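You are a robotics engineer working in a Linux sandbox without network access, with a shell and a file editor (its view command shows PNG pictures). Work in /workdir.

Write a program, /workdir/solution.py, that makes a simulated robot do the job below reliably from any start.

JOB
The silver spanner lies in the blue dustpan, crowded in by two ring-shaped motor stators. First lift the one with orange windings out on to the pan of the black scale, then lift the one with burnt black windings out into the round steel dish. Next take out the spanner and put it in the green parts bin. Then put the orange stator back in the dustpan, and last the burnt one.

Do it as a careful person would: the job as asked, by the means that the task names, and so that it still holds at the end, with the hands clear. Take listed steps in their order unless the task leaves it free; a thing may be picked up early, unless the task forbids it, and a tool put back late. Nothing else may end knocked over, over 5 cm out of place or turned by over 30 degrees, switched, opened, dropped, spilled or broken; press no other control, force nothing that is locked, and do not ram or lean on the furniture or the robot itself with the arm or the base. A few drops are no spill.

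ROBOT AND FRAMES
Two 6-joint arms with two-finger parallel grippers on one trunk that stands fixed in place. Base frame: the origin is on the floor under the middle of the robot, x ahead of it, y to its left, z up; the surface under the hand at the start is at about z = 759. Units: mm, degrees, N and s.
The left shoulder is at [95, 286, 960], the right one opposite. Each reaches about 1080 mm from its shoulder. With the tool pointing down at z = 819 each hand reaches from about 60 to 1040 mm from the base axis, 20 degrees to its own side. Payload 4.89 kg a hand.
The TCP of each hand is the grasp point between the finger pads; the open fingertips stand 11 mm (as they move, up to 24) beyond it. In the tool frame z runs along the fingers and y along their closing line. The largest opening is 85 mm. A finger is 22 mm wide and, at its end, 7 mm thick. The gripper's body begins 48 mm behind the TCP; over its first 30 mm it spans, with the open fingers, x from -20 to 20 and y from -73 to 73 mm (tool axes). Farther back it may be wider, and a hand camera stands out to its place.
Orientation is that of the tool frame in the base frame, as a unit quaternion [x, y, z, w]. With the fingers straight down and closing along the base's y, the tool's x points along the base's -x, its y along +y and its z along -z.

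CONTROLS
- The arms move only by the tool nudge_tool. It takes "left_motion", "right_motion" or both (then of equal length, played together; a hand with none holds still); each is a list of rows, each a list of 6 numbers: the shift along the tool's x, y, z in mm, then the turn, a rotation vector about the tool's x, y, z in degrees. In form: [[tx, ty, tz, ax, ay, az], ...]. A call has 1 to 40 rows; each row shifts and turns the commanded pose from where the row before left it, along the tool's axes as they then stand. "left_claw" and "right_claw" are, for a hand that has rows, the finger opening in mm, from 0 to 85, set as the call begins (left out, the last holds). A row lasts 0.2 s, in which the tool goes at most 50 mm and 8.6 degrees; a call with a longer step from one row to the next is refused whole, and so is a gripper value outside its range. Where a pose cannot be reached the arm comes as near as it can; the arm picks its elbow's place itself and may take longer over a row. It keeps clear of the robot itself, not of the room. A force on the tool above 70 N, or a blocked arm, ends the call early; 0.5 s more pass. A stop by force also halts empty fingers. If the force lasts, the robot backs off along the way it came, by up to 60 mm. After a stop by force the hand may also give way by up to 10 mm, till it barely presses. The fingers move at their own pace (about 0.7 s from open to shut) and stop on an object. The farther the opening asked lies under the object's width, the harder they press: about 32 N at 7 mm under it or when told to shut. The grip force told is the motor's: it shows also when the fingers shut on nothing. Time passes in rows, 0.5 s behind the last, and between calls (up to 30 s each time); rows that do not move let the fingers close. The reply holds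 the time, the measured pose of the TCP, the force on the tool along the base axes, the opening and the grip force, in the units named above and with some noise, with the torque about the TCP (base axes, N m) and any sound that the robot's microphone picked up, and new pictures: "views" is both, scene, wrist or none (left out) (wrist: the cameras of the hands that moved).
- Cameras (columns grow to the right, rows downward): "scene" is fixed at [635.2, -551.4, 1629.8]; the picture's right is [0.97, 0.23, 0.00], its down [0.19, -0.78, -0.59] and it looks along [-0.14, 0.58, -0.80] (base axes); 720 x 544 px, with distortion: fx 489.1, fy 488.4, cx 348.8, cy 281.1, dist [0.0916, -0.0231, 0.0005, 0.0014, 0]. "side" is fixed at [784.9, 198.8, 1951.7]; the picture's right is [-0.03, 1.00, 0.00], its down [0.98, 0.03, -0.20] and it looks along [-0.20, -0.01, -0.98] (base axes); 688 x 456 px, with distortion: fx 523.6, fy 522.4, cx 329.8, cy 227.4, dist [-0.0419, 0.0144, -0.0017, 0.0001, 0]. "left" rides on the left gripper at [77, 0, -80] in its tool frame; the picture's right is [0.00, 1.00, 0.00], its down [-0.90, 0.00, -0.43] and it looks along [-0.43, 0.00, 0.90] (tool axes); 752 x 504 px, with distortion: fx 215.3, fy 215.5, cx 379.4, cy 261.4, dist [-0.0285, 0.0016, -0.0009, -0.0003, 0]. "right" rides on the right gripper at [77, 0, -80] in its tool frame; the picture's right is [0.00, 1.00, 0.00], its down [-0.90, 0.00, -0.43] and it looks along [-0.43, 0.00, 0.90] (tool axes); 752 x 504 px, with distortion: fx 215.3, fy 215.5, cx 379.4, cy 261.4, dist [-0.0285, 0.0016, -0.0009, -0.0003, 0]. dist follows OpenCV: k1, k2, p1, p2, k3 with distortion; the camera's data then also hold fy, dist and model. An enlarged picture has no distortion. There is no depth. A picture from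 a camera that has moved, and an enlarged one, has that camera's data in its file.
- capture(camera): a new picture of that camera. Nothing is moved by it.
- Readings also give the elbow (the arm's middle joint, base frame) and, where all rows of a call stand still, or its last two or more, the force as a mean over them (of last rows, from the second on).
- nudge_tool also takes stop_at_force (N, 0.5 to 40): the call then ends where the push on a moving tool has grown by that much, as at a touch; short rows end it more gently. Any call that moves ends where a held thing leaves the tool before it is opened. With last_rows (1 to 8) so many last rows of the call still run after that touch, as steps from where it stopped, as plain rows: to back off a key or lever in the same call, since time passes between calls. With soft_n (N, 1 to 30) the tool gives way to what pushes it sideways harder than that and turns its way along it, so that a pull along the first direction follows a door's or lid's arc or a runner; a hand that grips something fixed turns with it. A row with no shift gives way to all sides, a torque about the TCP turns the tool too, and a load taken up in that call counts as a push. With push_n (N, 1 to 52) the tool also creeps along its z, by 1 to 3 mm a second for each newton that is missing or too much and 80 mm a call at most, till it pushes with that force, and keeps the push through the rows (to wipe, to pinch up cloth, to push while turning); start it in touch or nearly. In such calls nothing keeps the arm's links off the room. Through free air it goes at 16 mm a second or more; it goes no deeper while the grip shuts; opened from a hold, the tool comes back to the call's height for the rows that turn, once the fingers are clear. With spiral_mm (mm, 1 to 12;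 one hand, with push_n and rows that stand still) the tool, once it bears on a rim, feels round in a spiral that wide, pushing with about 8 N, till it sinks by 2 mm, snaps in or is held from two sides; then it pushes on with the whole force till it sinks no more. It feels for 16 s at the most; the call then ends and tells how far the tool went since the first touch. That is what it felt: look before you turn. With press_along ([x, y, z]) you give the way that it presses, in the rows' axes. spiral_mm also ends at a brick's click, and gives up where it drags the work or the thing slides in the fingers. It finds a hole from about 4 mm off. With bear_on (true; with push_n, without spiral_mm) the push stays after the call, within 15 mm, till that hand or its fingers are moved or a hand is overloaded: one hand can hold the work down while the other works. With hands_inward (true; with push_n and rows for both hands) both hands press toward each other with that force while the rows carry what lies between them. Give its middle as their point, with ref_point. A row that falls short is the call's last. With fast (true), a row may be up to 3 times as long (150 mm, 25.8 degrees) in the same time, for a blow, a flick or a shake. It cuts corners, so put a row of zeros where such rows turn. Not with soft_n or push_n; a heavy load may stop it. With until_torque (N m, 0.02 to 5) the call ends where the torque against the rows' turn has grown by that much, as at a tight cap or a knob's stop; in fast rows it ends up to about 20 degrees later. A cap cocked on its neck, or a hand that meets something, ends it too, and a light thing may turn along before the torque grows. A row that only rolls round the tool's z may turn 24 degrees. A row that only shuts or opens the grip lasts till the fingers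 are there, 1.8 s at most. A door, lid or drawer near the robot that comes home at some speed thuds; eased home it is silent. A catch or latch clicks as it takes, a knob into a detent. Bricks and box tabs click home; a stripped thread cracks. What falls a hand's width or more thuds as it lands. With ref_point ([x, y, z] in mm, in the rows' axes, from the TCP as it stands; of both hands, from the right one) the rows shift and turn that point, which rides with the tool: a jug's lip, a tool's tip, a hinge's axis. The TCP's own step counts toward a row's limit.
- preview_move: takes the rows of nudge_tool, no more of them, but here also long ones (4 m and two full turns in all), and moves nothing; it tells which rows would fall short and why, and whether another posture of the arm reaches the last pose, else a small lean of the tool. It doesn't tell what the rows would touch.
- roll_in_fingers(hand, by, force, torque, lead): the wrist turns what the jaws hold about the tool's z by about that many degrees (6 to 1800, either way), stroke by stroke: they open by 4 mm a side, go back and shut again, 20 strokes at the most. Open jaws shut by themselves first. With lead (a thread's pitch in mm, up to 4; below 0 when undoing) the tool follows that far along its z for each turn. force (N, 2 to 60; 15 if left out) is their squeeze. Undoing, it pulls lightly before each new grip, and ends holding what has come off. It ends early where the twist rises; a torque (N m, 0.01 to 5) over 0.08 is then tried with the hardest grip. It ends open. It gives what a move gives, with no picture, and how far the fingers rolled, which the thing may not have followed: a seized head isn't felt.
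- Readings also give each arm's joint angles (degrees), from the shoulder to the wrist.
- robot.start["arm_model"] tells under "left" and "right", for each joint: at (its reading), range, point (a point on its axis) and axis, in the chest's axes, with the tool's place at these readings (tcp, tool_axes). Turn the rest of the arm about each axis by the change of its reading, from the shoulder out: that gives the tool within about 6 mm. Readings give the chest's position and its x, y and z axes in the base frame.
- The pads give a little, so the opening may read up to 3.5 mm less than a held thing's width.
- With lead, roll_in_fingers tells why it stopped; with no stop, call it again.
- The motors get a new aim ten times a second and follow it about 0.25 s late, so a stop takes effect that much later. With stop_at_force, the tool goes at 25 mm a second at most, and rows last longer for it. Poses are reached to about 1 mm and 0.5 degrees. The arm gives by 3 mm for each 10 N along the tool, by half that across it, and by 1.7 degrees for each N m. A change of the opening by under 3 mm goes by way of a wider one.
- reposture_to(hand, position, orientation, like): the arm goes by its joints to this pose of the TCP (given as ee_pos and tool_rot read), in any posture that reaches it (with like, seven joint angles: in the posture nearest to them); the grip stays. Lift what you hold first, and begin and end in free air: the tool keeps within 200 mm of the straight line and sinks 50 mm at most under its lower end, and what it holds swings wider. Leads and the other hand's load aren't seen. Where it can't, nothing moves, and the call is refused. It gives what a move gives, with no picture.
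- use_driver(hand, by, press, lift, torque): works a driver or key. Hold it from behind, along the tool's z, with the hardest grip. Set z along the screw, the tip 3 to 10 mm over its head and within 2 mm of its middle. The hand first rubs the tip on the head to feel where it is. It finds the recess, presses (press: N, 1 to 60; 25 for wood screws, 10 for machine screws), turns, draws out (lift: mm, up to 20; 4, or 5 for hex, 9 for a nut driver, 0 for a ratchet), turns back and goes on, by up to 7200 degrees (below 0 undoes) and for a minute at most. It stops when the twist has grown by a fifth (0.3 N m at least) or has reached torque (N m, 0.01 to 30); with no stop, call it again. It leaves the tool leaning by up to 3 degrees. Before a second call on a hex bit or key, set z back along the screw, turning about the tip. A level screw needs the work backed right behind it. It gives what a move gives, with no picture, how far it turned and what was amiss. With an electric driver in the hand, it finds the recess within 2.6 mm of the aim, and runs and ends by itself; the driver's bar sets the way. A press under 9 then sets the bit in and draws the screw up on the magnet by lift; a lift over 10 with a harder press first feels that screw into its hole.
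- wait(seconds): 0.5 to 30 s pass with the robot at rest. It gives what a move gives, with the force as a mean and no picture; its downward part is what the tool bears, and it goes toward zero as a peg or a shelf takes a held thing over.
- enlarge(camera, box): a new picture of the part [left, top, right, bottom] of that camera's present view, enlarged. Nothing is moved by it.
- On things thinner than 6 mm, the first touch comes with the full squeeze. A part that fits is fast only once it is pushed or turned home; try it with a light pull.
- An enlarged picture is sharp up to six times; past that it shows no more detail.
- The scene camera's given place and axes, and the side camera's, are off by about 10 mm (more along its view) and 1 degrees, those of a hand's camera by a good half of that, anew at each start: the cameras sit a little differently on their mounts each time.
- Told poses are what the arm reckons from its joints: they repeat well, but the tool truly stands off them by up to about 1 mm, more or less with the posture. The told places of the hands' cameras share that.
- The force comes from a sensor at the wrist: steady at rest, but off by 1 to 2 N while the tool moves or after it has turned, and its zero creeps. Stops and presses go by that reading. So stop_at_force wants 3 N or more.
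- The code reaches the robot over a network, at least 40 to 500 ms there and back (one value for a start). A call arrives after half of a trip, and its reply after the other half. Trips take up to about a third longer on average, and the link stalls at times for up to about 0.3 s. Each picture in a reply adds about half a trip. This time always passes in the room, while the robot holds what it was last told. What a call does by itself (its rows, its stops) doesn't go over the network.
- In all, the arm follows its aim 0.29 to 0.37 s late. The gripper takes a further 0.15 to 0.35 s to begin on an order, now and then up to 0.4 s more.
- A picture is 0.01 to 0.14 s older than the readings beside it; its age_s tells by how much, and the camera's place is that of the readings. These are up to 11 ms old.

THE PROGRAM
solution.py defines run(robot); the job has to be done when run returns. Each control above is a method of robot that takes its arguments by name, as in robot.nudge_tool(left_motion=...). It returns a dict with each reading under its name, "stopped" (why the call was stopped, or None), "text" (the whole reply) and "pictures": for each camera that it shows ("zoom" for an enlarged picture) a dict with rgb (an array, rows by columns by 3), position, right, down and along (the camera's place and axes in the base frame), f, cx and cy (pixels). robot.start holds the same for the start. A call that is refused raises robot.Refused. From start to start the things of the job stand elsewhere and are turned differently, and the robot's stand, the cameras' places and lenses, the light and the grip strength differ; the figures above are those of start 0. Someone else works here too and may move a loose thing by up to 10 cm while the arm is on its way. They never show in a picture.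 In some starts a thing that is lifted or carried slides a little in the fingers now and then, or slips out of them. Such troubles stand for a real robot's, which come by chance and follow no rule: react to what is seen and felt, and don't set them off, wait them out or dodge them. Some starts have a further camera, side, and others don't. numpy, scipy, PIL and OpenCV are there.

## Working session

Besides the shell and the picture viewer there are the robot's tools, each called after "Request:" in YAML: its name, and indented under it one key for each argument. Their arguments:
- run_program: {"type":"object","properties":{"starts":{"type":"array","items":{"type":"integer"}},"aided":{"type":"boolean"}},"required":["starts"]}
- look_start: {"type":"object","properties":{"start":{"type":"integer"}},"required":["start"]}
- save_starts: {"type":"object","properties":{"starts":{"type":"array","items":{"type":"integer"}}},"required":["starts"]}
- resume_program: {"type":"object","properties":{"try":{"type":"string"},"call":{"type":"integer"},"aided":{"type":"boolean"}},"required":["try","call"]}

Start 0 reads:
time_s: 0.0
left_ee_pos: [527.8, 404.6, 1123.4]
left_tool_rot: [-0.002, 1.0, 0.001, 0.0]
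left_force: [0.0, 0.0, 0.0]
left_moment: [0.0, 0.0, 0.0]
left_width: 85.2
left_grip_force: 0.1
left_joint angles: [-14.7, -5.8, 0.0, 98.4, 92.6, 90.0, -14.6]
left_elbow: [19.9, 402.0, 1382.9]
right_ee_pos: [468.9, -70.8, 1134.7]
right_tool_rot: [0.0, 1.0, 0.0, 0.001]
right_force: [0.0, 0.0, 0.0]
right_moment: [0.0, 0.0, 0.0]
right_width: 85.2
right_grip_force: 0.0
right_joint angles: [26.1, 3.9, 0.0, 87.2, 91.2, 90.0, 26.1]
right_elbow: [83.0, -401.1, 1384.0]
chest position: [0.1, -0.1, 960.1]
chest axes: [[1.0, 0.0, 0.0], [0.0, 1.0, 0.0], [0.0, 0.0, 1.0]]
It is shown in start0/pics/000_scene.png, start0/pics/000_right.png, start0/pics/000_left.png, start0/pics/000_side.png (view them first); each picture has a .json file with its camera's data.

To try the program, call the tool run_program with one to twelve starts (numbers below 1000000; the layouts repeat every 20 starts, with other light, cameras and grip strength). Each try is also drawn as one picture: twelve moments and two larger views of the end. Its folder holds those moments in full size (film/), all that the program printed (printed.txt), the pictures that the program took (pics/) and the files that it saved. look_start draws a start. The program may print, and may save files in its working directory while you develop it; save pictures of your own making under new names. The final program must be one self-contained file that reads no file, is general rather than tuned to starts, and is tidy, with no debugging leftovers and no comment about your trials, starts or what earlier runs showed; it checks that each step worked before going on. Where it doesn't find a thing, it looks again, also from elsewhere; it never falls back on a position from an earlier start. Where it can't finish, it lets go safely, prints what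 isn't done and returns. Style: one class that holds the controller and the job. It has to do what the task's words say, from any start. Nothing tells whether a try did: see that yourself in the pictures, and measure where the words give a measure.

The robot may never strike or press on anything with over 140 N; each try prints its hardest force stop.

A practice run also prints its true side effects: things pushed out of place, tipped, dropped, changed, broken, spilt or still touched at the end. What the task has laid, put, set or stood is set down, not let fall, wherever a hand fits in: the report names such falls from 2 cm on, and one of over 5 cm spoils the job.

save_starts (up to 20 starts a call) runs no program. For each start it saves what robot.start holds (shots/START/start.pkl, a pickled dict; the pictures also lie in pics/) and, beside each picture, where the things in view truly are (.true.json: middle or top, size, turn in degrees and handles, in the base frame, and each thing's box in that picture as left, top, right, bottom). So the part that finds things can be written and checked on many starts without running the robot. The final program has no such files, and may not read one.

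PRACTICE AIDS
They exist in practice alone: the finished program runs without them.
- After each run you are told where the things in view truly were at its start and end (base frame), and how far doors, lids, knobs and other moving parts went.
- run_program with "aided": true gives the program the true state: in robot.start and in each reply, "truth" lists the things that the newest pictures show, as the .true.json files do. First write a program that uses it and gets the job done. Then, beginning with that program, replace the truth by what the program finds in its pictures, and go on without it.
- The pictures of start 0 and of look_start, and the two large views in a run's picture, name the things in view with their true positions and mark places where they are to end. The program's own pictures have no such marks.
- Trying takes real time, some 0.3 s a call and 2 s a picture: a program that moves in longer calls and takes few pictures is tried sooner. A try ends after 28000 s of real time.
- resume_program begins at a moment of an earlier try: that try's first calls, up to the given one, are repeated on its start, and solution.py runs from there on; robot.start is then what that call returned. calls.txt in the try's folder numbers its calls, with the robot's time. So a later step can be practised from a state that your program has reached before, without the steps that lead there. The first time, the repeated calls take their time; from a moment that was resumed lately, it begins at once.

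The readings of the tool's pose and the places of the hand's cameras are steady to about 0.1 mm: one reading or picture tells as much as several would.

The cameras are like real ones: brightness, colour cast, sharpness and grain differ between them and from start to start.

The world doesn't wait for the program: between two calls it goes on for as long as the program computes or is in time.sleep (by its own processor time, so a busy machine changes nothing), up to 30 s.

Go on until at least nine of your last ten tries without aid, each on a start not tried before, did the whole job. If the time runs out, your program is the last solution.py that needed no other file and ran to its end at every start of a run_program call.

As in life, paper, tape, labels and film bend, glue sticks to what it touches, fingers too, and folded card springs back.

```bash
cd /workdir; ls -laR . | head -60; nproc; free -g; python3 -c "import cv2, scipy, numpy; print(cv2.__version__, scipy.__version__, numpy.__version__)"; pip list 2>/dev/null
```

```text
.:
total 16
drwxr-xr-x  4 agent agent 4096 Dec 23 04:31 .
drwxr-xr-x 22 root  root  4096 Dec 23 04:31 ..
drwxr-xr-x  2 agent agent 4096 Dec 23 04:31 pics
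drwxr-xr-x  3 agent agent 4096 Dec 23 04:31 start0

./pics:
total 8
drwxr-xr-x 2 agent agent 4096 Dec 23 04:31 .
drwxr-xr-x 4 agent agent 4096 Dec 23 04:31 ..

./start0:
total 12
drwxr-xr-x 3 agent agent 4096 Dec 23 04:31 .
drwxr-xr-x 4 agent agent 4096 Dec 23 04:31 ..
drwxr-xr-x 2 agent agent 4096 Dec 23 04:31 pics

./start0/pics:
total 1952
drwxr-xr-x 2 agent agent   4096 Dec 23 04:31 .
drwxr-xr-x 3 agent agent   4096 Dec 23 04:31 ..
-rw-r--r-- 1 agent agent    273 Jan  1  1970 000_left.json
-rw-r--r-- 1 agent agent 541789 Jan  1  1970 000_left.png
-rw-r--r-- 1 agent agent    273 Jan  1  1970 000_right.json
-rw-r--r-- 1 agent agent 442447 Jan  1  1970 000_right.png
-rw-r--r-- 1 agent agent    274 Jan  1  1970 000_scene.json
-rw-r--r-- 1 agent agent 539540 Jan  1  1970 000_scene.png
-rw-r--r-- 1 agent agent    273 Jan  1  1970 000_side.json
-rw-r--r-- 1 agent agent 438280 Jan  1  1970 000_side.png
2
               total        used        free      shared  buff/cache   available
Mem:               3           0           3           0           0           3
Swap:              0           0           0
4.12.0 1.16.1 2.3.5
```

View /workdir/start0/pics/000_scene.png

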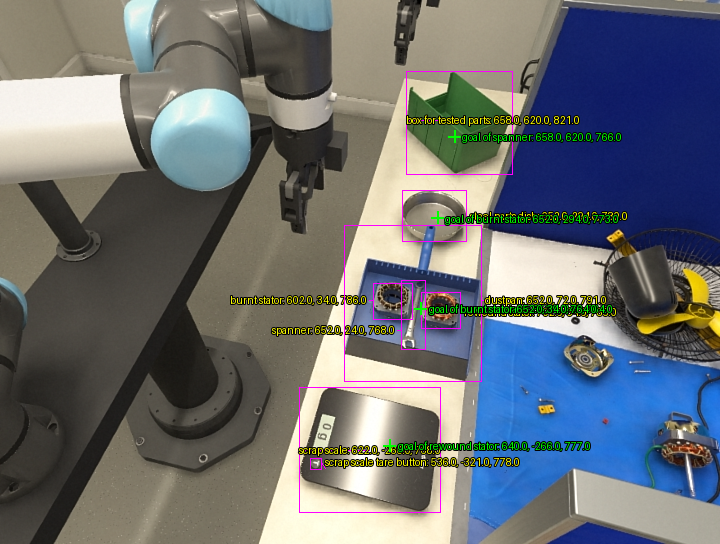

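View /workdir/start0/pics/000_right.png

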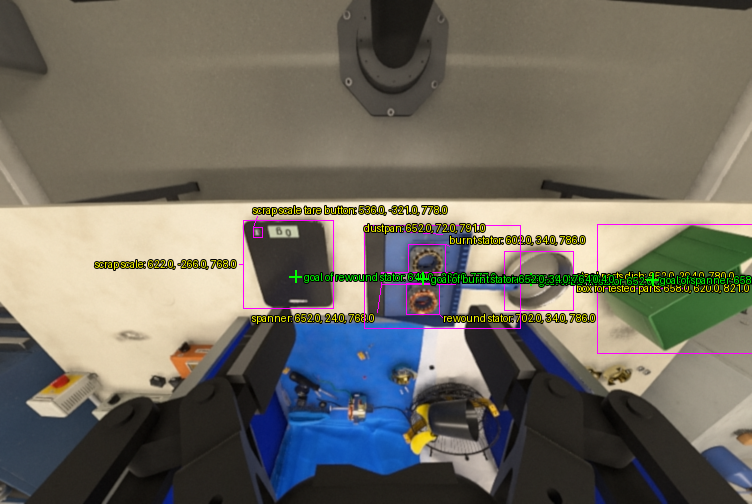

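View /workdir/start0/pics/000_left.png

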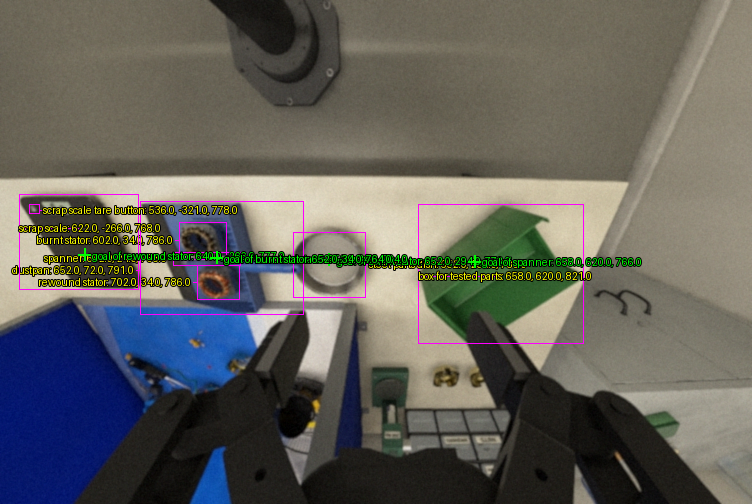

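View /workdir/start0/pics/000_side.png

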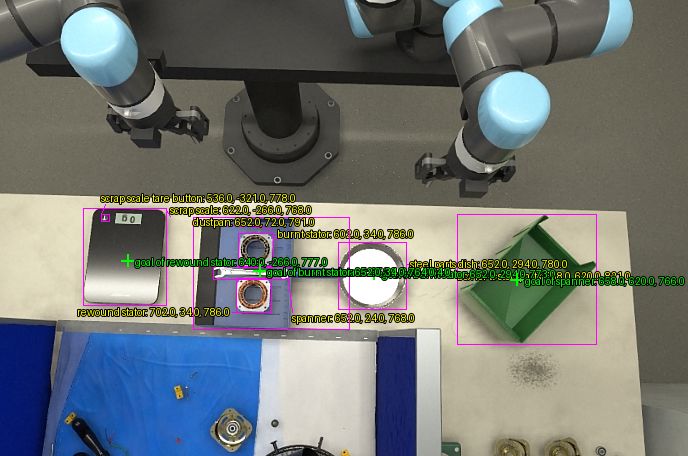

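Request:
save_starts:
  starts: [0,1,2,3,4,5,6,7,8,9,10,11,12,13,14,15,16,17,18,19]

```text
shots/0: start.pkl, pics/000_scene.true.json, pics/000_right.true.json, pics/000_left.true.json, pics/000_side.true.json
shots/1: start.pkl, pics/000_scene.true.json, pics/000_right.true.json, pics/000_left.true.json, pics/000_side.true.json
shots/2: start.pkl, pics/000_scene.true.json, pics/000_right.true.json, pics/000_left.true.json, pics/000_side.true.json
shots/3: start.pkl, pics/000_scene.true.json, pics/000_right.true.json, pics/000_left.true.json, pics/000_side.true.json
shots/4: start.pkl, pics/000_scene.true.json, pics/000_right.true.json, pics/000_left.true.json, pics/000_side.true.json
shots/5: start.pkl, pics/000_scene.true.json, pics/000_right.true.json, pics/000_left.true.json, pics/000_side.true.json
shots/6: start.pkl, pics/000_scene.true.json, pics/000_right.true.json, pics/000_left.true.json, pics/000_side.true.json
shots/7: start.pkl, pics/000_scene.true.json, pics/000_right.true.json, pics/000_left.true.json, pics/000_side.true.json
shots/8: start.pkl, pics/000_scene.true.json, pics/000_right.true.json, pics/000_left.true.json, pics/000_side.true.json
shots/9: start.pkl, pics/000_scene.true.json, pics/000_right.true.json, pics/000_left.true.json, pics/000_side.true.json
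shots/10: start.pkl, pics/000_scene.true.json, pics/000_right.true.json, pics/000_left.true.json, pics/000_side.true.json
shots/11: start.pkl, pics/000_scene.true.json, pics/000_right.true.json, pics/000_left.true.json, pics/000_side.true.json
shots/12: start.pkl, pics/000_scene.true.json, pics/000_right.true.json, pics/000_left.true.json, pics/000_side.true.json
shots/13: start.pkl, pics/000_scene.true.json, pics/000_right.true.json, pics/000_left.true.json, pics/000_side.true.json
shots/14: start.pkl, pics/000_scene.true.json, pics/000_right.true.json, pics/000_left.true.json, pics/000_side.true.json
shots/15: start.pkl, pics/000_scene.true.json, pics/000_right.true.json, pics/000_left.true.json, pics/000_side.true.json
shots/16: start.pkl, pics/000_scene.true.json, pics/000_right.true.json, pics/000_left.true.json, pics/000_side.true.json
shots/17: start.pkl, pics/000_scene.true.json, pics/000_right.true.json, pics/000_left.true.json, pics/000_side.true.json
shots/18: start.pkl, pics/000_scene.true.json, pics/000_right.true.json, pics/000_left.true.json, pics/000_side.true.json
shots/19: start.pkl, pics/000_scene.true.json, pics/000_right.true.json, pics/000_left.true.json, pics/000_side.true.json
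```

```bash
cd /workdir; cat start0/pics/*.json; echo; ls -R shots | head -50
```

```text
{"position": [451.6, 404.5, 1203.3], "right": [-0.0039, 1.0, 0.0018], "down": [0.9032, 0.0027, 0.4293], "along": [0.4293, 0.0032, -0.9032], "f": 215.3, "cx": 379.4, "cy": 261.4, "fy": 215.5, "dist": [-0.0285, 0.0016, -0.0009, -0.0003, 0], "model": "radial", "age_s": 0.036}{"position": [391.7, -71.2, 1214.3], "right": [-0.0009, 1.0, 0.0012], "down": [0.9026, 0.0002, 0.4304], "along": [0.4304, 0.0014, -0.9026], "f": 215.3, "cx": 379.4, "cy": 261.4, "fy": 215.5, "dist": [-0.0285, 0.0016, -0.0009, -0.0003, 0], "model": "radial", "age_s": 0.018}{"position": [635.2, -551.4, 1629.8], "right": [0.9731, 0.2305, 0.0], "down": [0.1855, -0.7831, -0.5936], "along": [-0.1368, 0.5776, -0.8047], "f": 489.1, "cx": 348.8, "cy": 281.1, "fy": 488.4, "dist": [0.0916, -0.0231, 0.0005, 0.0014, 0], "model": "radial", "age_s": 0.014}{"position": [784.9, 198.8, 1951.7], "right": [-0.0281, 0.9996, 0.0], "down": [0.98, 0.0275, -0.1969], "along": [-0.1968, -0.0055, -0.9804], "f": 523.6, "cx": 329.8, "cy": 227.4, "fy": 522.4, "dist": [-0.0419, 0.0144, -0.0017, 0.0001, 0], "model": "radial", "age_s": 0.038}
shots:
0
1
10
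11
12
13
14
15
16
17
18
19
2
3
4
5
6
7
8
9

shots/0:
pics
start.pkl

shots/0/pics:
000_left.json
000_left.png
000_left.true.json
000_right.json
000_right.png
000_right.true.json
000_scene.json
000_scene.png
000_scene.true.json
000_side.json
000_side.png
000_side.true.json

shots/1:
pics
start.pkl

shots/1/pics:
000_left.json
000_left.png
000_left.true.json
000_right.json
000_right.png
```

```bash
cd /workdir; cat shots/0/pics/000_scene.true.json; echo; python3 -c "
import pickle, numpy as np
d=pickle.load(open('shots/0/start.pkl','rb'))
for k,v in d.items():
    if k=='pictures':
        for c,p in v.items():
            print(c,{a:(b.shape if isinstance(b,np.ndarray) and b.size>10 else b) for a,b in p.items()})
    else: print(k,':',v)
"
```

```text
{"time_s": 0.0, "things": [{"name": "rewound stator", "centre": [702.0, 34.0, 786.0], "size": [73.0, 73.0, 46.0], "yaw": -90.0, "tilt": 0, "foot_top_z": [762.0, 809.0], "box": [421, 292, 460, 328]}, {"name": "scrap scale pan", "top": [640.0, -266.0, 777.0], "size": [146.0, 140.0], "yaw": -90.0}, {"name": "burnt stator", "centre": [602.0, 34.0, 786.0], "size": [73.0, 73.0, 46.0], "yaw": -90.0, "tilt": 0, "foot_top_z": [762.0, 809.0], "box": [373, 283, 412, 319]}, {"name": "dish", "top": [652.0, 294.0, 773.0], "size": [94.0, 94.0], "yaw": -90.0}, {"name": "spanner", "centre": [652.0, 24.0, 768.0], "size": [174.0, 30.0, 9.0], "yaw": -90.0, "tilt": 1, "foot_top_z": [762.0, 774.0], "handles": [[651.0, 23.0, 768.0]], "box": [401, 280, 425, 349]}, {"name": "box for tested parts", "centre": [658.0, 620.0, 821.0], "size": [150.0, 235.0, 125.0], "yaw": -135.0, "tilt": 0, "foot_top_z": [759.0, 884.0], "handles": [[577.0, 701.0, 824.0]], "box": [406, 71, 512, 174]}, {"name": "dustpan", "top": [652.0, 34.0, 764.0], "size": [143.0, 202.0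], "yaw": -90.0}, {"name": "steel parts dish", "centre": [652.0, 294.0, 780.0], "size": [150.0, 146.0, 42.0], "yaw": -90.0, "tilt": 0, "foot_top_z": [759.0, 801.0], "box": [402, 190, 466, 241]}, {"name": "dustpan", "centre": [652.0, 72.0, 791.0], "size": [343.0, 245.0, 64.0], "yaw": -90.0, "tilt": 0, "foot_top_z": [759.0, 823.0], "handles": [[652.0, 190.0, 808.0]], "box": [344, 225, 481, 381]}, {"name": "scrap scale", "centre": [622.0, -266.0, 768.0], "size": [170.0, 220.0, 18.0], "yaw": -90.0, "tilt": 0, "foot_top_z": [759.0, 777.0], "box": [299, 387, 440, 512]}, {"name": "scrap scale tare button", "centre": [536.0, -321.0, 778.0], "handles": [[536.0, -321.0, 780.0]], "moves": "slides", "axis": [0.0, 0.0, -1.0], "now": -0.0, "shut_open": [0.0, 2.0], "box": [310, 458, 321, 469]}]}
stopped : None
text : time_s: 0.0
left_ee_pos: [527.8, 404.6, 1123.4]
left_tool_rot: [-0.002, 1.0, 0.001, 0.0]
left_force: [0.0, 0.0, 0.0]
left_moment: [0.0, 0.0, 0.0]
left_width: 85.2
left_grip_force: 0.1
left_joint angles: [-14.7, -5.8, 0.0, 98.4, 92.6, 90.0, -14.6]
left_elbow: [19.9, 402.0, 1382.9]
right_ee_pos: [468.9, -70.8, 1134.7]
right_tool_rot: [0.0, 1.0, 0.0, 0.001]
right_force: [0.0, 0.0, 0.0]
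right_moment: [0.0, 0.0, 0.0]
right_width: 85.2
right_grip_force: 0.0
right_joint angles: [26.1, 3.9, 0.0, 87.2, 91.2, 90.0, 26.1]
right_elbow: [83.0, -401.1, 1384.0]
chest position: [0.1, -0.1, 960.1]
chest axes: [[1.0, 0.0, 0.0], [0.0, 1.0, 0.0], [0.0, 0.0, 1.0]]
time_s : 0.0
left_ee_pos : [527.8, 404.6, 1123.4]
left_tool_rot : [-0.002, 1.0, 0.001, 0.0]
left_force : [0.0, 0.0, 0.0]
left_moment : [0.0, 0.0, 0.0]
left_width : 85.2
left_grip_force : 0.1
left_joint angles : [-14.7, -5.8, 0.0, 98.4, 92.6, 90.0, -14.6]
left_elbow : [19.9, 402.0, 1382.9]
right_ee_pos : [468.9, -70.8, 1134.7]
right_tool_rot : [0.0, 1.0, 0.0, 0.001]
right_force : [0.0, 0.0, 0.0]
right_moment : [0.0, 0.0, 0.0]
right_width : 85.2
right_grip_force : 0.0
right_joint angles : [26.1, 3.9, 0.0, 87.2, 91.2, 90.0, 26.1]
right_elbow : [83.0, -401.1, 1384.0]
chest position : [0.1, -0.1, 960.1]
chest axes : [[1.0, 0.0, 0.0], [0.0, 1.0, 0.0], [0.0, 0.0, 1.0]]
scene {'position': array([ 635.2, -551.4, 1629.8]), 'right': array([0.9731, 0.2305, 0.    ]), 'down': array([ 0.1855, -0.7831, -0.5936]), 'along': array([-0.1368,  0.5776, -0.8047]), 'f': 489.1, 'cx': 348.8, 'cy': 281.1, 'fy': 488.4, 'dist': array([ 0.0916, -0.0231,  0.0005,  0.0014,  0.    ]), 'model': 'radial', 'age_s': 0.014, 'rgb': (544, 720, 3)}
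right {'position': array([ 391.7,  -71.2, 1214.3]), 'right': array([-9.0e-04,  1.0e+00,  1.2e-03]), 'down': array([9.026e-01, 2.000e-04, 4.304e-01]), 'along': array([ 0.4304,  0.0014, -0.9026]), 'f': 215.3, 'cx': 379.4, 'cy': 261.4, 'fy': 215.5, 'dist': array([-0.0285,  0.0016, -0.0009, -0.0003,  0.    ]), 'model': 'radial', 'age_s': 0.018, 'rgb': (504, 752, 3)}
left {'position': array([ 451.6,  404.5, 1203.3]), 'right': array([-0.0039,  1.    ,  0.0018]), 'down': array([0.9032, 0.0027, 0.4293]), 'along': array([ 0.4293,  0.0032, -0.9032]), 'f': 215.3, 'cx': 379.4, 'cy': 261.4, 'fy': 215.5, 'dist': array([-0.0285,  0.0016, -0.0009, -0.0003,  0.    ]), 'model': 'radial', 'age_s': 0.036, 'rgb': (504, 752, 3)}
side {'position': array([ 784.9,  198.8, 1951.7]), 'right': array([-0.0281,  0.9996,  0.    ]), 'down': array([ 0.98  ,  0.0275, -0.1969]), 'along': array([-0.1968, -0.0055, -0.9804]), 'f': 523.6, 'cx': 329.8, 'cy': 227.4, 'fy': 522.4, 'dist': array([-0.0419,  0.0144, -0.0017,  0.0001,  0.    ]), 'model': 'radial', 'age_s': 0.038, 'rgb': (456, 688, 3)}
arm_model : {'left': {'at': [-14.74, -5.82, 0.0, 98.37, 92.57, 90.05, -14.57], 'range': [[-170.0, 170.0], [-95.0, 112.0], [0.0, 0.0], [2.0, 164.0], [-66.0, 273.0], [-170.0, 170.0], [-175.0, 175.0]], 'point': [[60.0, 420.0, 0.0], [95.1, 286.5, 0.0], [95.1, 286.5, 0.0], [20.1, 402.3, 422.8], [398.8, 501.9, 405.3], [431.1, 379.1, 405.3], [527.8, 404.6, 305.4]], 'axis': [[0.0, 0.0, -1.0], [-0.2544, 0.9671, 0.0], [0.0, 0.0, 0.0], [-0.2544, 0.9671, 0.0], [0.2544, -0.9671, 0.0], [0.9671, 0.2544, 0.0002], [0.0, -0.0009, 1.0]], 'slides': [False, False, False, False, False, False, False], 'tcp': [527.8, 404.7, 163.3], 'tool_axes': [[-1.0, -0.0029, 0.0], [-0.0029, 1.0, 0.0009], [0.0, 0.0009, -1.0]]}, 'right': {'at': [26.07, 3.86,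 0.0, 87.23, 91.16, 90.0, 26.06], 'range': [[-170.0, 170.0], [-95.0, 112.0], [0.0, 0.0], [2.0, 164.0], [-66.0, 273.0], [-170.0, 170.0], [-175.0, 175.0]], 'point': [[60.0, -420.0, 0.0], [-0.6, -296.0, 0.0], [-0.6, -296.0, 0.0], [82.6, -401.2, 424.0], [434.7, -228.9, 416.6], [378.8, -114.8, 416.6], [468.8, -70.8, 316.7]], 'axis': [[0.0, 0.0, 1.0], [-0.4395, 0.8983, 0.0], [0.0, 0.0, 0.0], [-0.4395, 0.8983, 0.0], [0.4395, -0.8983, 0.0], [-0.8983, -0.4395, -0.0012], [0.0011, 0.0006, -1.0]], 'slides': [False, False, False, False, False, False, False], 'tcp': [468.9, -70.8, 174.7], 'tool_axes': [[-1.0, -0.0001, -0.0011], [-0.0001, 1.0, 0.0006], [0.0011, 0.0006, -1.0]]}}
```

```bash
cd /workdir; cat > truth_tab.py <<'E'
import json,glob,pickle,sys
def truth(s):
    T={}
    for f in glob.glob(f'shots/{s}/pics/*.true.json'):
        for t in json.load(open(f))['things']:
            T[t['name']+('_top' if 'top' in t else '')]=t
    return T
if __name__=='__main__':
  for s in map(int,sys.argv[1:]):
    T=truth(s); d=pickle.load(open(f'shots/{s}/start.pkl','rb'))
    print('==',s,'L',d['left_ee_pos'],d['left_tool_rot'],'R',d['right_ee_pos'],d['right_tool_rot'],'chest',d['chest position'], list(d['pictures']), 'scene',d['pictures']['scene']['position'], 'f',d['pictures']['right']['f'],d['pictures']['right']['rgb'].shape)
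    for k in sorted(T):
        t=T[k]; print('   ',k.ljust(26),t.get('centre',t.get('top')),t.get('size'),t.get('yaw'),t.get('tilt'),t.get('foot_top_z'),t.get('handles',''))
E
python3 truth_tab.py $(seq 0 19)
```

```text
== 0 L [527.8, 404.6, 1123.4] [-0.002, 1.0, 0.001, 0.0] R [468.9, -70.8, 1134.7] [0.0, 1.0, 0.0, 0.001] chest [0.1, -0.1, 960.1] ['scene', 'right', 'left', 'side'] scene [ 635.2 -551.4 1629.8] f 215.3 (504, 752, 3)
    box for tested parts       [658.0, 620.0, 821.0] [150.0, 235.0, 125.0] -135.0 0 [759.0, 884.0] [[577.0, 701.0, 824.0]]
    burnt stator               [602.0, 34.0, 786.0] [73.0, 73.0, 46.0] -90.0 0 [762.0, 809.0] 
    dish_top                   [652.0, 294.0, 773.0] [94.0, 94.0] -90.0 None None 
    dustpan                    [652.0, 72.0, 791.0] [343.0, 245.0, 64.0] -90.0 0 [759.0, 823.0] [[652.0, 190.0, 808.0]]
    dustpan_top                [652.0, 34.0, 764.0] [143.0, 202.0] -90.0 None None 
    rewound stator             [702.0, 34.0, 786.0] [73.0, 73.0, 46.0] -90.0 0 [762.0, 809.0] 
    scrap scale                [622.0, -266.0, 768.0] [170.0, 220.0, 18.0] -90.0 0 [759.0, 777.0] 
    scrap scale pan_top        [640.0, -266.0, 777.0] [146.0, 140.0] -90.0 None None 
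    scrap scale tare button    [536.0, -321.0, 778.0] None None None None [[536.0, -321.0, 780.0]]
    spanner                    [652.0, 24.0, 768.0] [174.0, 30.0, 9.0] -90.0 1 [762.0, 774.0] [[651.0, 23.0, 768.0]]
    steel parts dish           [652.0, 294.0, 780.0] [150.0, 146.0, 42.0] -90.0 0 [759.0, 801.0] 
== 1 L [483.5, 283.3, 1201.0] [0.0, 1.0, 0.0, 0.0] R [506.0, -241.0, 1159.5] [0.0, 1.0, 0.0, 0.0] chest [0.2, 0.0, 960.0] ['scene', 'right', 'left', 'side'] scene [ 725.1 -671.  1626.8] f 215.3 (504, 752, 3)
    box for tested parts       [612.0, 573.0, 821.0] [150.0, 235.0, 125.0] -170.0 0 [759.0, 884.0] [[591.0, 685.0, 824.0]]
    burnt stator               [602.0, -46.0, 786.0] [73.0, 73.0, 46.0] -90.0 0 [762.0, 809.0] 
    dish_top                   [652.0, 214.0, 773.0] [94.0, 94.0] -90.0 None None 
    dustpan_top                [652.0, -46.0, 764.0] [143.0, 202.0] -90.0 None None 
    rewound stator             [702.0, -46.0, 786.0] [73.0, 73.0, 46.0] -90.0 0 [762.0, 809.0] 
    scrap scale                [622.0, -346.0, 768.0] [170.0, 220.0, 18.0] -90.0 0 [759.0, 777.0] 
    scrap scale pan_top        [640.0, -346.0, 777.0] [146.0, 140.0] -90.0 None None 
    scrap scale tare button    [536.0, -401.0, 778.0] None None None None [[536.0, -401.0, 780.0]]
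    spanner                    [652.0, -56.0, 768.0] [174.0, 30.0, 9.0] -90.0 1 [762.0, 774.0] [[651.0, -57.0, 768.0]]
== 2 L [458.2, 123.8, 1192.8] [0.0, 1.0, 0.0, 0.0] R [522.9, -201.4, 1190.5] [0.0, 1.0, 0.0, -0.001] chest [-0.2, -0.1, 960.1] ['scene', 'right', 'left', 'side'] scene [ 743.8 -961.5 1887.5] f 215.3 (504, 752, 3)
    box for tested parts       [769.0, 472.0, 823.0] [150.0, 235.0, 125.0] 58.0 1 [759.0, 887.0] [[867.0, 412.0, 827.0]]
    burnt stator               [602.0, -117.0, 786.0] [73.0, 73.0, 46.0] -90.0 0 [762.0, 809.0] 
    dish_top                   [597.0, 228.0, 773.0] [94.0, 94.0] 167.0 None None 
    dustpan                    [652.0, -79.0, 791.0] [343.0, 245.0, 64.0] -90.0 0 [759.0, 823.0] [[652.0, 39.0, 808.0]]
    dustpan_top                [652.0, -117.0, 764.0] [143.0, 202.0] -90.0 None None 
    rewound stator             [702.0, -117.0, 786.0] [73.0, 73.0, 46.0] -90.0 0 [762.0, 809.0] 
    scrap scale pan_top        [640.0, -417.0, 777.0] [146.0, 140.0] -90.0 None None 
    spanner                    [652.0, -127.0, 768.0] [174.0, 30.0, 9.0] -90.0 1 [762.0, 774.0] [[651.0, -128.0, 768.0]]
== 3 L [496.1, 261.2, 1143.4] [0.0, 1.0, 0.0, 0.0] R [534.9, -167.0, 1168.6] [0.0, 1.0, 0.0, 0.0] chest [-0.1, -0.1, 960.0] ['scene', 'right', 'left', 'side'] scene [ 651.3  669.4 1759.7] f 215.3 (504, 752, 3)
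    box for tested parts       [836.0, 484.0, 821.0] [150.0, 235.0, 125.0] -59.0 0 [759.0, 884.0] [[738.0, 425.0, 824.0]]
    burnt stator               [702.0, -17.0, 786.0] [73.0, 73.0, 46.0] -90.0 0 [762.0, 809.0] 
    dish_top                   [752.0, 243.0, 773.0] [94.0, 94.0] -90.0 None None 
    dustpan_top                [752.0, -17.0, 764.0] [143.0, 202.0] -90.0 None None 
    rewound stator             [802.0, -17.0, 786.0] [73.0, 73.0, 46.0] -90.0 0 [762.0, 809.0] 
    scrap scale pan_top        [740.0, -317.0, 777.0] [146.0, 140.0] -90.0 None None 
    spanner                    [752.0, -27.0, 768.0] [174.0, 30.0, 9.0] -90.0 1 [762.0, 774.0] [[751.0, -28.0, 768.0]]
== 4 L [529.2, 184.5, 1109.8] [0.0, 1.0, 0.0, -0.001] R [553.2, -313.3, 1143.8] [0.002, 1.0, 0.0, 0.001] chest [-0.2, -0.0, 959.9] ['scene', 'right', 'left', 'side'] scene [ 729.4  800.2 1608.3] f 215.3 (504, 752, 3)
    box for tested parts       [729.0, 459.0, 821.0] [150.0, 235.0, 125.0] 116.0 0 [759.0, 884.0] [[832.0, 510.0, 824.0]]
    burnt stator               [638.0, -80.0, 786.0] [73.0, 73.0, 46.0] -90.0 1 [763.0, 810.0] 
    dish_top                   [688.0, 180.0, 773.0] [94.0, 94.0] -90.0 None None 
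    dustpan_top                [688.0, -80.0, 765.0] [143.0, 202.0] -90.0 None None 
    rewound stator             [738.0, -80.0, 786.0] [73.0, 73.0, 46.0] -90.0 1 [763.0, 810.0] 
    scrap scale                [658.0, -380.0, 768.0] [170.0, 220.0, 18.0] -90.0 0 [759.0, 777.0] 
    scrap scale pan_top        [676.0, -380.0, 777.0] [146.0, 140.0] -90.0 None None 
    scrap scale tare button    [572.0, -435.0, 778.0] None None None None [[572.0, -435.0, 780.0]]
    spanner                    [688.0, -90.0, 769.0] [174.0, 30.0, 9.0] -90.0 1 [763.0, 774.0] [[687.0, -91.0, 769.0]]
    steel parts dish           [688.0, 180.0, 780.0] [150.0, 146.0, 42.0] -90.0 0 [759.0, 801.0] 
== 5 L [452.8, 330.1, 1203.4] [0.0, 1.0, 0.0, 0.0] R [474.5, -0.1, 1137.5] [0.0, 1.0, 0.0, 0.0] chest [-0.2, 0.0, 960.1] ['scene', 'right', 'left', 'side'] scene [ 893.  -399.5 1662.2] f 215.3 (504, 752, 3)
    box for tested parts       [685.0, 732.0, 821.0] [150.0, 235.0, 125.0] 11.0 0 [759.0, 884.0] [[707.0, 620.0, 824.0]]
    burnt stator               [602.0, 142.0, 786.0] [73.0, 73.0, 46.0] -90.0 0 [762.0, 809.0] 
    dish_top                   [652.0, 402.0, 773.0] [94.0, 94.0] -90.0 None None 
    dustpan                    [652.0, 180.0, 791.0] [343.0, 245.0, 64.0] -90.0 0 [759.0, 823.0] [[652.0, 298.0, 808.0]]
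    dustpan_top                [652.0, 142.0, 764.0] [143.0, 202.0] -90.0 None None 
    rewound stator             [702.0, 142.0, 786.0] [73.0, 73.0, 46.0] -90.0 0 [762.0, 809.0] 
    scrap scale                [622.0, -158.0, 768.0] [170.0, 220.0, 18.0] -90.0 0 [759.0, 777.0] 
    scrap scale pan_top        [640.0, -158.0, 777.0] [146.0, 140.0] -90.0 None None 
    scrap scale tare button    [536.0, -213.0, 778.0] None None None None [[536.0, -213.0, 780.0]]
    spanner                    [652.0, 132.0, 768.0] [174.0, 30.0, 9.0] -90.0 1 [762.0, 774.0] [[651.0, 131.0, 768.0]]
== 6 L [494.4, 411.5, 1187.9] [0.001, 1.0, 0.0, 0.0] R [555.5, -73.7, 1111.1] [0.0, 1.0, 0.0, 0.001] chest [-0.2, 0.1, 960.0] ['scene', 'right', 'left', 'side'] scene [ 916.6 -321.8 1723.2] f 215.3 (504, 752, 3)
    box for tested parts       [595.0, 711.0, 821.0] [150.0, 235.0, 125.0] -116.0 0 [759.0, 884.0] [[492.0, 762.0, 824.0]]
    burnt stator               [602.0, 126.0, 786.0] [73.0, 73.0, 46.0] -90.0 0 [762.0, 809.0] 
    dish_top                   [703.0, 451.0, 773.0] [94.0, 94.0] 77.0 None None 
    dustpan                    [652.0, 164.0, 791.0] [343.0, 245.0, 64.0] -90.0 0 [759.0, 823.0] [[652.0, 283.0, 808.0]]
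    dustpan_top                [652.0, 126.0, 764.0] [143.0, 202.0] -90.0 None None 
    rewound stator             [702.0, 126.0, 786.0] [73.0, 73.0, 46.0] -90.0 0 [762.0, 809.0] 
    scrap scale                [622.0, -174.0, 768.0] [170.0, 220.0, 18.0] -90.0 0 [759.0, 777.0] 
    scrap scale pan_top        [640.0, -174.0, 777.0] [146.0, 140.0] -90.0 None None 
    scrap scale tare button    [536.0, -229.0, 778.0] None None None None [[536.0, -229.0, 780.0]]
    spanner                    [652.0, 116.0, 768.0] [174.0, 30.0, 9.0] -90.0 1 [762.0, 774.0] [[651.0, 115.0, 768.0]]
== 7 L [628.6, 401.4, 1125.8] [-0.003, 1.0, 0.0, 0.0] R [544.9, -127.4, 1094.9] [0.002, 1.0, 0.0, 0.0] chest [0.0, 0.1, 959.9] ['scene', 'right', 'left', 'side'] scene [1003.6 -342.4 1679.9] f 215.3 (504, 752, 3)
    box for tested parts       [721.0, 666.0, 821.0] [150.0, 235.0, 125.0] -67.0 0 [759.0, 884.0] [[616.0, 620.0, 824.0]]
    burnt stator               [702.0, 104.0, 786.0] [73.0, 73.0, 46.0] -90.0 0 [762.0, 809.0] 
    dish_top                   [774.0, 420.0, 773.0] [94.0, 94.0] -177.0 None None 
    dustpan_top                [752.0, 104.0, 764.0] [143.0, 202.0] -90.0 None None 
    rewound stator             [802.0, 104.0, 786.0] [73.0, 73.0, 46.0] -90.0 0 [762.0, 809.0] 
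    scrap scale                [722.0, -196.0, 768.0] [170.0, 220.0, 18.0] -90.0 0 [759.0, 777.0] 
    scrap scale pan_top        [740.0, -196.0, 777.0] [146.0, 140.0] -90.0 None None 
    scrap scale tare button    [636.0, -251.0, 778.0] None None None None [[636.0, -251.0, 780.0]]
    spanner                    [752.0, 94.0, 768.0] [174.0, 30.0, 9.0] -90.0 1 [762.0, 774.0] [[751.0, 93.0, 768.0]]
    steel parts dish           [774.0, 420.0, 780.0] [150.0, 146.0, 42.0] -177.0 0 [759.0, 801.0] 
== 8 L [515.2, 354.6, 1113.8] [0.0, 1.0, 0.0, 0.0] R [472.9, -45.1, 1155.2] [0.001, 1.0, 0.0, 0.001] chest [-0.1, -0.0, 960.0] ['scene', 'right', 'left', 'side'] scene [ 762.1 -580.5 1485.4] f 215.3 (504, 752, 3)
    box for tested parts       [747.0, 643.0, 821.0] [150.0, 235.0, 125.0] 128.0 0 [759.0, 884.0] [[837.0, 713.0, 824.0]]
    burnt stator               [652.0, 111.0, 786.0] [73.0, 73.0, 46.0] -90.0 0 [762.0, 809.0] 
    dish_top                   [702.0, 371.0, 773.0] [94.0, 94.0] -90.0 None None 
    dustpan_top                [702.0, 111.0, 764.0] [143.0, 202.0] -90.0 None None 
    rewound stator             [752.0, 111.0, 786.0] [73.0, 73.0, 46.0] -90.0 0 [762.0, 809.0] 
    scrap scale pan_top        [690.0, -189.0, 777.0] [146.0, 140.0] -90.0 None None 
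    scrap scale tare button    [586.0, -244.0, 778.0] None None None None [[586.0, -244.0, 780.0]]
    spanner                    [702.0, 101.0, 768.0] [174.0, 30.0, 9.0] -90.0 1 [762.0, 774.0] [[701.0, 100.0, 768.0]]
    steel parts dish           [702.0, 371.0, 780.0] [150.0, 146.0, 42.0] -90.0 0 [759.0, 801.0] 
== 9 L [469.0, 307.1, 1159.3] [0.0, 1.0, 0.0, 0.0] R [468.9, -72.4, 1177.7] [0.001, 1.0, 0.0, 0.0] chest [-0.2, -0.1, 960.0] ['scene', 'right', 'left', 'side'] scene [ 578.7  834.7 1757.5] f 215.3 (504, 752, 3)
    box for tested parts       [803.0, 606.0, 821.0] [150.0, 235.0, 125.0] -144.0 0 [759.0, 884.0] [[736.0, 698.0, 824.0]]
    burnt stator               [702.0, 65.0, 786.0] [73.0, 73.0, 46.0] -90.0 0 [762.0, 809.0] 
    dish_top                   [752.0, 325.0, 773.0] [94.0, 94.0] -90.0 None None 
    dustpan_top                [752.0, 65.0, 764.0] [143.0, 202.0] -90.0 None None 
    rewound stator             [802.0, 65.0, 786.0] [73.0, 73.0, 46.0] -90.0 0 [762.0, 809.0] 
    scrap scale pan_top        [740.0, -235.0, 777.0] [146.0, 140.0] -90.0 None None 
    spanner                    [752.0, 55.0, 768.0] [174.0, 30.0, 9.0] -90.0 1 [762.0, 774.0] [[751.0, 54.0, 768.0]]
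== 10 L [530.7, 288.7, 1142.3] [0.0, 1.0, -0.001, 0.001] R [547.3, -122.1, 1117.2] [0.0, 1.0, 0.0, 0.0] chest [-0.0, -0.0, 960.0] ['scene', 'right', 'left', 'side'] scene [ 523.9  845.4 1699.2] f 215.3 (504, 752, 3)
    box for tested parts       [720.0, 605.0, 821.0] [150.0, 235.0, 125.0] 68.0 0 [759.0, 884.0] [[826.0, 562.0, 824.0]]
    burnt stator               [652.0, 44.0, 786.0] [73.0, 73.0, 46.0] -90.0 0 [762.0, 809.0] 
    dish_top                   [702.0, 304.0, 773.0] [94.0, 94.0] -90.0 None None 
    dustpan                    [702.0, 82.0, 791.0] [343.0, 245.0, 64.0] -90.0 0 [759.0, 823.0] [[702.0, 200.0, 808.0]]
    dustpan_top                [702.0, 44.0, 764.0] [143.0, 202.0] -90.0 None None 
    rewound stator             [752.0, 44.0, 786.0] [73.0, 73.0, 46.0] -90.0 0 [762.0, 809.0] 
    scrap scale                [672.0, -256.0, 768.0] [170.0, 220.0, 18.0] -90.0 0 [759.0, 777.0] 
    scrap scale pan_top        [690.0, -256.0, 777.0] [146.0, 140.0] -90.0 None None 
    scrap scale tare button    [586.0, -311.0, 778.0] None None None None [[586.0, -311.0, 780.0]]
    spanner                    [702.0, 34.0, 768.0] [174.0, 30.0, 9.0] -90.0 1 [762.0, 774.0] [[701.0, 33.0, 768.0]]
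    steel parts dish           [702.0, 304.0, 780.0] [150.0, 146.0, 42.0] -90.0 0 [759.0, 801.0] 
== 11 L [608.5, 263.7, 1139.0] [0.0, 1.0, 0.0, 0.001] R [495.9, -262.3, 1142.6] [0.001, 1.0, 0.0, 0.0] chest [-0.0, -0.0, 960.1] ['scene', 'right', 'left', 'side'] scene [ 967.3 -505.  1739.2] f 215.3 (504, 752, 3)
    box for tested parts       [702.0, 458.0, 821.0] [150.0, 235.0, 125.0] 169.0 0 [759.0, 884.0] [[723.0, 571.0, 824.0]]
    burnt stator               [652.0, -121.0, 786.0] [73.0, 73.0, 46.0] -90.0 0 [762.0, 809.0] 
    dish_top                   [702.0, 139.0, 773.0] [94.0, 94.0] -90.0 None None 
    dustpan                    [702.0, -83.0, 791.0] [343.0, 245.0, 64.0] -90.0 0 [759.0, 823.0] [[702.0, 35.0, 808.0]]
    dustpan_top                [702.0, -121.0, 764.0] [143.0, 202.0] -90.0 None None 
    rewound stator             [752.0, -121.0, 786.0] [73.0, 73.0, 46.0] -90.0 0 [762.0, 809.0] 
    scrap scale                [672.0, -421.0, 768.0] [170.0, 220.0, 18.0] -90.0 0 [759.0, 777.0] 
    scrap scale pan_top        [690.0, -421.0, 777.0] [146.0, 140.0] -90.0 None None 
    scrap scale tare button    [586.0, -476.0, 778.0] None None None None [[586.0, -476.0, 780.0]]
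    spanner                    [702.0, -131.0, 768.0] [174.0, 30.0, 9.0] -90.0 1 [762.0, 774.0] [[701.0, -132.0, 768.0]]
    steel parts dish           [702.0, 139.0, 780.0] [150.0, 146.0, 42.0] -90.0 0 [759.0, 801.0] 
== 12 L [542.1, 142.6, 1151.7] [0.0, 1.0, 0.0, 0.0] R [576.4, -286.4, 1098.5] [0.0, 1.0, 0.0, -0.001] chest [-0.0, -0.2, 960.0] ['scene', 'right', 'left', 'side'] scene [ 815.1 -790.8 1508.7] f 215.3 (504, 752, 3)
    box for tested parts       [603.0, 382.0, 821.0] [150.0, 235.0, 125.0] -124.0 0 [759.0, 884.0] [[508.0, 446.0, 824.0]]
    burnt stator               [602.0, -137.0, 786.0] [73.0, 73.0, 46.0] -90.0 0 [762.0, 809.0] 
    dish_top                   [652.0, 123.0, 773.0] [94.0, 94.0] -90.0 None None 
    dustpan                    [652.0, -100.0, 791.0] [343.0, 245.0, 64.0] -90.0 0 [759.0, 823.0] [[652.0, 19.0, 808.0]]
    dustpan_top                [652.0, -137.0, 764.0] [143.0, 202.0] -90.0 None None 
    rewound stator             [702.0, -137.0, 786.0] [73.0, 73.0, 46.0] -90.0 0 [762.0, 809.0] 
    scrap scale                [622.0, -437.0, 768.0] [170.0, 220.0, 18.0] -90.0 0 [759.0, 777.0] 
    scrap scale pan_top        [640.0, -437.0, 777.0] [146.0, 140.0] -90.0 None None 
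    scrap scale tare button    [536.0, -492.0, 778.0] None None None None [[536.0, -492.0, 780.0]]
    spanner                    [652.0, -147.0, 768.0] [174.0, 30.0, 9.0] -90.0 1 [762.0, 774.0] [[651.0, -148.0, 768.0]]
    steel parts dish           [652.0, 123.0, 780.0] [150.0, 146.0, 42.0] -90.0 0 [759.0, 801.0] 
== 13 L [644.2, 476.3, 1122.7] [0.0, 1.0, 0.0, 0.0] R [550.7, -101.8, 1131.9] [-0.001, 1.0, 0.0, 0.0] chest [0.1, -0.0, 960.2] ['scene', 'right', 'left', 'side'] scene [1255.1   81.6 1696.9] f 215.3 (504, 752, 3)
    box for tested parts       [651.0, 625.0, 821.0] [150.0, 235.0, 125.0] -70.0 0 [759.0, 884.0] [[544.0, 585.0, 824.0]]
    burnt stator               [602.0, 41.0, 786.0] [73.0, 73.0, 46.0] -90.0 0 [762.0, 809.0] 
    dish_top                   [652.0, 301.0, 773.0] [94.0, 94.0] -90.0 None None 
    dustpan                    [652.0, 79.0, 791.0] [343.0, 245.0, 64.0] -90.0 0 [759.0, 823.0] [[652.0, 197.0, 808.0]]
    dustpan_top                [652.0, 41.0, 764.0] [143.0, 202.0] -90.0 None None 
    rewound stator             [702.0, 41.0, 786.0] [73.0, 73.0, 46.0] -90.0 0 [762.0, 809.0] 
    scrap scale                [622.0, -259.0, 768.0] [170.0, 220.0, 18.0] -90.0 0 [759.0, 777.0] 
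    scrap scale pan_top        [640.0, -259.0, 777.0] [146.0, 140.0] -90.0 None None 
    scrap scale tare button    [536.0, -314.0, 778.0] None None None None [[536.0, -314.0, 780.0]]
    spanner                    [652.0, 31.0, 768.0] [174.0, 30.0, 9.0] -90.0 1 [762.0, 774.0] [[651.0, 30.0, 768.0]]
    steel parts dish           [652.0, 301.0, 780.0] [150.0, 146.0, 42.0] -90.0 0 [759.0, 801.0] 
== 14 L [535.8, 165.9, 1173.3] [0.0, 1.0, 0.0, 0.0] R [470.1, -306.9, 1179.2] [0.002, 1.0, 0.0, 0.0] chest [0.0, -0.2, 960.0] ['scene', 'right', 'left', 'side'] scene [ 809.5 -813.8 1473.3] f 215.3 (504, 752, 3)
    box for tested parts       [588.0, 388.0, 821.0] [150.0, 235.0, 125.0] -127.0 0 [759.0, 884.0] [[497.0, 457.0, 824.0]]
    burnt stator               [572.0, -130.0, 786.0] [73.0, 73.0, 46.0] -90.0 0 [762.0, 809.0] 
    dish_top                   [622.0, 130.0, 773.0] [94.0, 94.0] -90.0 None None 
    dustpan_top                [622.0, -130.0, 764.0] [143.0, 202.0] -90.0 None None 
    rewound stator             [672.0, -130.0, 786.0] [73.0, 73.0, 46.0] -90.0 0 [762.0, 809.0] 
    scrap scale                [592.0, -430.0, 768.0] [170.0, 220.0, 18.0] -90.0 0 [759.0, 777.0] 
    scrap scale pan_top        [610.0, -430.0, 777.0] [146.0, 140.0] -90.0 None None 
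    scrap scale tare button    [506.0, -485.0, 778.0] None None None None [[506.0, -485.0, 780.0]]
    spanner                    [622.0, -140.0, 768.0] [174.0, 30.0, 9.0] -90.0 1 [762.0, 774.0] [[621.0, -141.0, 768.0]]
    steel parts dish           [622.0, 130.0, 780.0] [150.0, 146.0, 42.0] -90.0 0 [759.0, 801.0] 
== 15 L [496.1, 354.4, 1105.8] [0.0, 1.0, 0.0, 0.0] R [386.5, -34.5, 1184.5] [0.0, 1.0, 0.0, 0.0] chest [0.0, -0.1, 960.1] ['scene', 'right', 'left', 'side'] scene [ 691.  -513.  1660.8] f 215.3 (504, 752, 3)
    box for tested parts       [665.0, 623.0, 821.0] [150.0, 235.0, 125.0] -18.0 0 [759.0, 884.0] [[629.0, 514.0, 824.0]]
    burnt stator               [652.0, 83.0, 786.0] [73.0, 73.0, 46.0] -90.0 0 [762.0, 809.0] 
    dish_top                   [702.0, 343.0, 773.0] [94.0, 94.0] -90.0 None None 
    dustpan_top                [702.0, 83.0, 764.0] [143.0, 202.0] -90.0 None None 
    rewound stator             [752.0, 83.0, 786.0] [73.0, 73.0, 46.0] -90.0 0 [762.0, 809.0] 
    scrap scale pan_top        [690.0, -217.0, 777.0] [146.0, 140.0] -90.0 None None 
    spanner                    [702.0, 73.0, 768.0] [174.0, 30.0, 9.0] -90.0 1 [762.0, 774.0] [[701.0, 72.0, 768.0]]
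    steel parts dish           [702.0, 343.0, 780.0] [150.0, 146.0, 42.0] -90.0 0 [759.0, 801.0] 
== 16 L [504.9, 355.2, 1179.0] [0.0, 1.0, 0.0, 0.0] R [464.2, -96.8, 1198.4] [0.0, 1.0, 0.0, 0.0] chest [0.2, 0.0, 959.9] ['scene', 'right', 'left', 'side'] scene [1186.8 -315.8 1657.9] f 215.3 (504, 752, 3)
    box for tested parts       [684.0, 555.0, 821.0] [150.0, 235.0, 125.0] -152.0 0 [759.0, 884.0] [[631.0, 656.0, 824.0]]
    burnt stator               [702.0, 64.0, 786.0] [73.0, 73.0, 46.0] -90.0 0 [762.0, 809.0] 
    dish_top                   [752.0, 324.0, 773.0] [94.0, 94.0] -90.0 None None 
    dustpan_top                [752.0, 64.0, 764.0] [143.0, 202.0] -90.0 None None 
    rewound stator             [802.0, 64.0, 786.0] [73.0, 73.0, 46.0] -90.0 0 [762.0, 809.0] 
    scrap scale pan_top        [740.0, -236.0, 777.0] [146.0, 140.0] -90.0 None None 
    spanner                    [752.0, 54.0, 768.0] [174.0, 30.0, 9.0] -90.0 1 [762.0, 774.0] [[751.0, 53.0, 768.0]]
== 17 L [493.0, 267.1, 1131.8] [0.0, 1.0, 0.0, 0.0] R [454.4, -136.9, 1187.2] [0.0, 1.0, 0.0, 0.001] chest [0.0, -0.1, 959.9] ['scene', 'right', 'left', 'side'] scene [ 582.3 -642.5 1519.9] f 215.3 (504, 752, 3)
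    box for tested parts       [698.0, 555.0, 821.0] [150.0, 235.0, 125.0] 111.0 0 [759.0, 884.0] [[805.0, 596.0, 824.0]]
    burnt stator               [652.0, 51.0, 786.0] [73.0, 73.0, 46.0] -90.0 0 [762.0, 809.0] 
    dish_top                   [702.0, 311.0, 773.0] [94.0, 94.0] -90.0 None None 
    dustpan_top                [702.0, 51.0, 764.0] [143.0, 202.0] -90.0 None None 
    rewound stator             [752.0, 51.0, 786.0] [73.0, 73.0, 46.0] -90.0 0 [762.0, 809.0] 
    scrap scale pan_top        [690.0, -249.0, 777.0] [146.0, 140.0] -90.0 None None 
    spanner                    [702.0, 41.0, 768.0] [174.0, 30.0, 9.0] -90.0 1 [762.0, 774.0] [[701.0, 40.0, 768.0]]
    steel parts dish           [702.0, 311.0, 780.0] [150.0, 146.0, 42.0] -90.0 0 [759.0, 801.0] 
== 18 L [459.4, 321.2, 1129.9] [0.0, 1.0, 0.0, 0.0] R [534.4, -169.5, 1123.0] [0.0, 1.0, 0.0, 0.0] chest [0.0, 0.0, 960.0] ['scene', 'right', 'left', 'side'] scene [ 837.4 -701.1 1433.4] f 215.3 (504, 752, 3)
    box for tested parts       [803.0, 583.0, 821.0] [150.0, 235.0, 125.0] 131.0 0 [759.0, 884.0] [[889.0, 658.0, 824.0]]
    burnt stator               [702.0, 9.0, 786.0] [73.0, 73.0, 46.0] -90.0 0 [762.0, 809.0] 
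    dish_top                   [764.0, 345.0, 773.0] [94.0, 94.0] -79.0 None None 
    dustpan_top                [752.0, 9.0, 764.0] [143.0, 202.0] -90.0 None None 
    rewound stator             [802.0, 9.0, 786.0] [73.0, 73.0, 46.0] -90.0 0 [762.0, 809.0] 
    scrap scale                [722.0, -291.0, 768.0] [170.0, 220.0, 18.0] -90.0 0 [759.0, 777.0] 
    scrap scale pan_top        [740.0, -291.0, 777.0] [146.0, 140.0] -90.0 None None 
    scrap scale tare button    [636.0, -346.0, 778.0] None None None None [[636.0, -346.0, 780.0]]
    spanner                    [752.0, -1.0, 768.0] [174.0, 30.0, 9.0] -90.0 1 [762.0, 774.0] [[751.0, -2.0, 768.0]]
== 19 L [522.3, 314.3, 1172.1] [-0.001, 1.0, 0.0, 0.0] R [464.6, -94.1, 1192.3] [0.0, 1.0, 0.0, 0.0] chest [-0.1, -0.2, 960.1] ['scene', 'right', 'left', 'side'] scene [ 721.1 -518.3 1625. ] f 215.3 (504, 752, 3)
    box for tested parts       [725.0, 516.0, 821.0] [150.0, 235.0, 125.0] -90.0 0 [759.0, 884.0] [[611.0, 516.0, 824.0]]
    burnt stator               [652.0, 83.0, 786.0] [73.0, 73.0, 46.0] -90.0 0 [762.0, 809.0] 
    dish_top                   [702.0, 343.0, 773.0] [94.0, 94.0] -90.0 None None 
    dustpan_top                [702.0, 83.0, 764.0] [143.0, 202.0] -90.0 None None 
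    rewound stator             [752.0, 83.0, 786.0] [73.0, 73.0, 46.0] -90.0 0 [762.0, 809.0] 
    scrap scale pan_top        [690.0, -217.0, 777.0] [146.0, 140.0] -90.0 None None 
    spanner                    [702.0, 73.0, 768.0] [174.0, 30.0, 9.0] -90.0 1 [762.0, 774.0] [[701.0, 72.0, 768.0]]
    steel parts dish           [702.0, 343.0, 780.0] [150.0, 146.0, 42.0] -90.0 0 [759.0, 801.0] 
```

```bash
cd /workdir; mkdir -p view; cat > mosaic.py <<'E'
import pickle,sys,cv2,numpy as np
def mos(ims,cols,w):
    out=[]
    for im in ims:
        h=int(w*0.72)
        s=min(w/im.shape[1],h/im.shape[0])
        r=cv2.resize(im,None,fx=s,fy=s,interpolation=cv2.INTER_AREA)
        c=np.zeros((h,w,3),np.uint8); c[:r.shape[0],:r.shape[1]]=r[:h,:w]; out.append(c)
    while len(out)%cols: out.append(np.zeros_like(out[0]))
    return np.vstack([np.hstack(out[i:i+cols]) for i in range(0,len(out),cols)])
if __name__=='__main__':
  for cam in ['scene','side','right','left']:
    ims=[]
    for s in range(20):
        d=pickle.load(open(f'shots/{s}/start.pkl','rb'))
        im=d['pictures'][cam]['rgb'][...,::-1].copy()
        cv2.putText(im,str(s),(10,50),0,1.6,(0,0,255),3)
        ims.append(im)
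    cv2.imwrite(f'view/m_{cam}.png',mos(ims,4,480))
E
python3 mosaic.py
```

```text
(no output)
```

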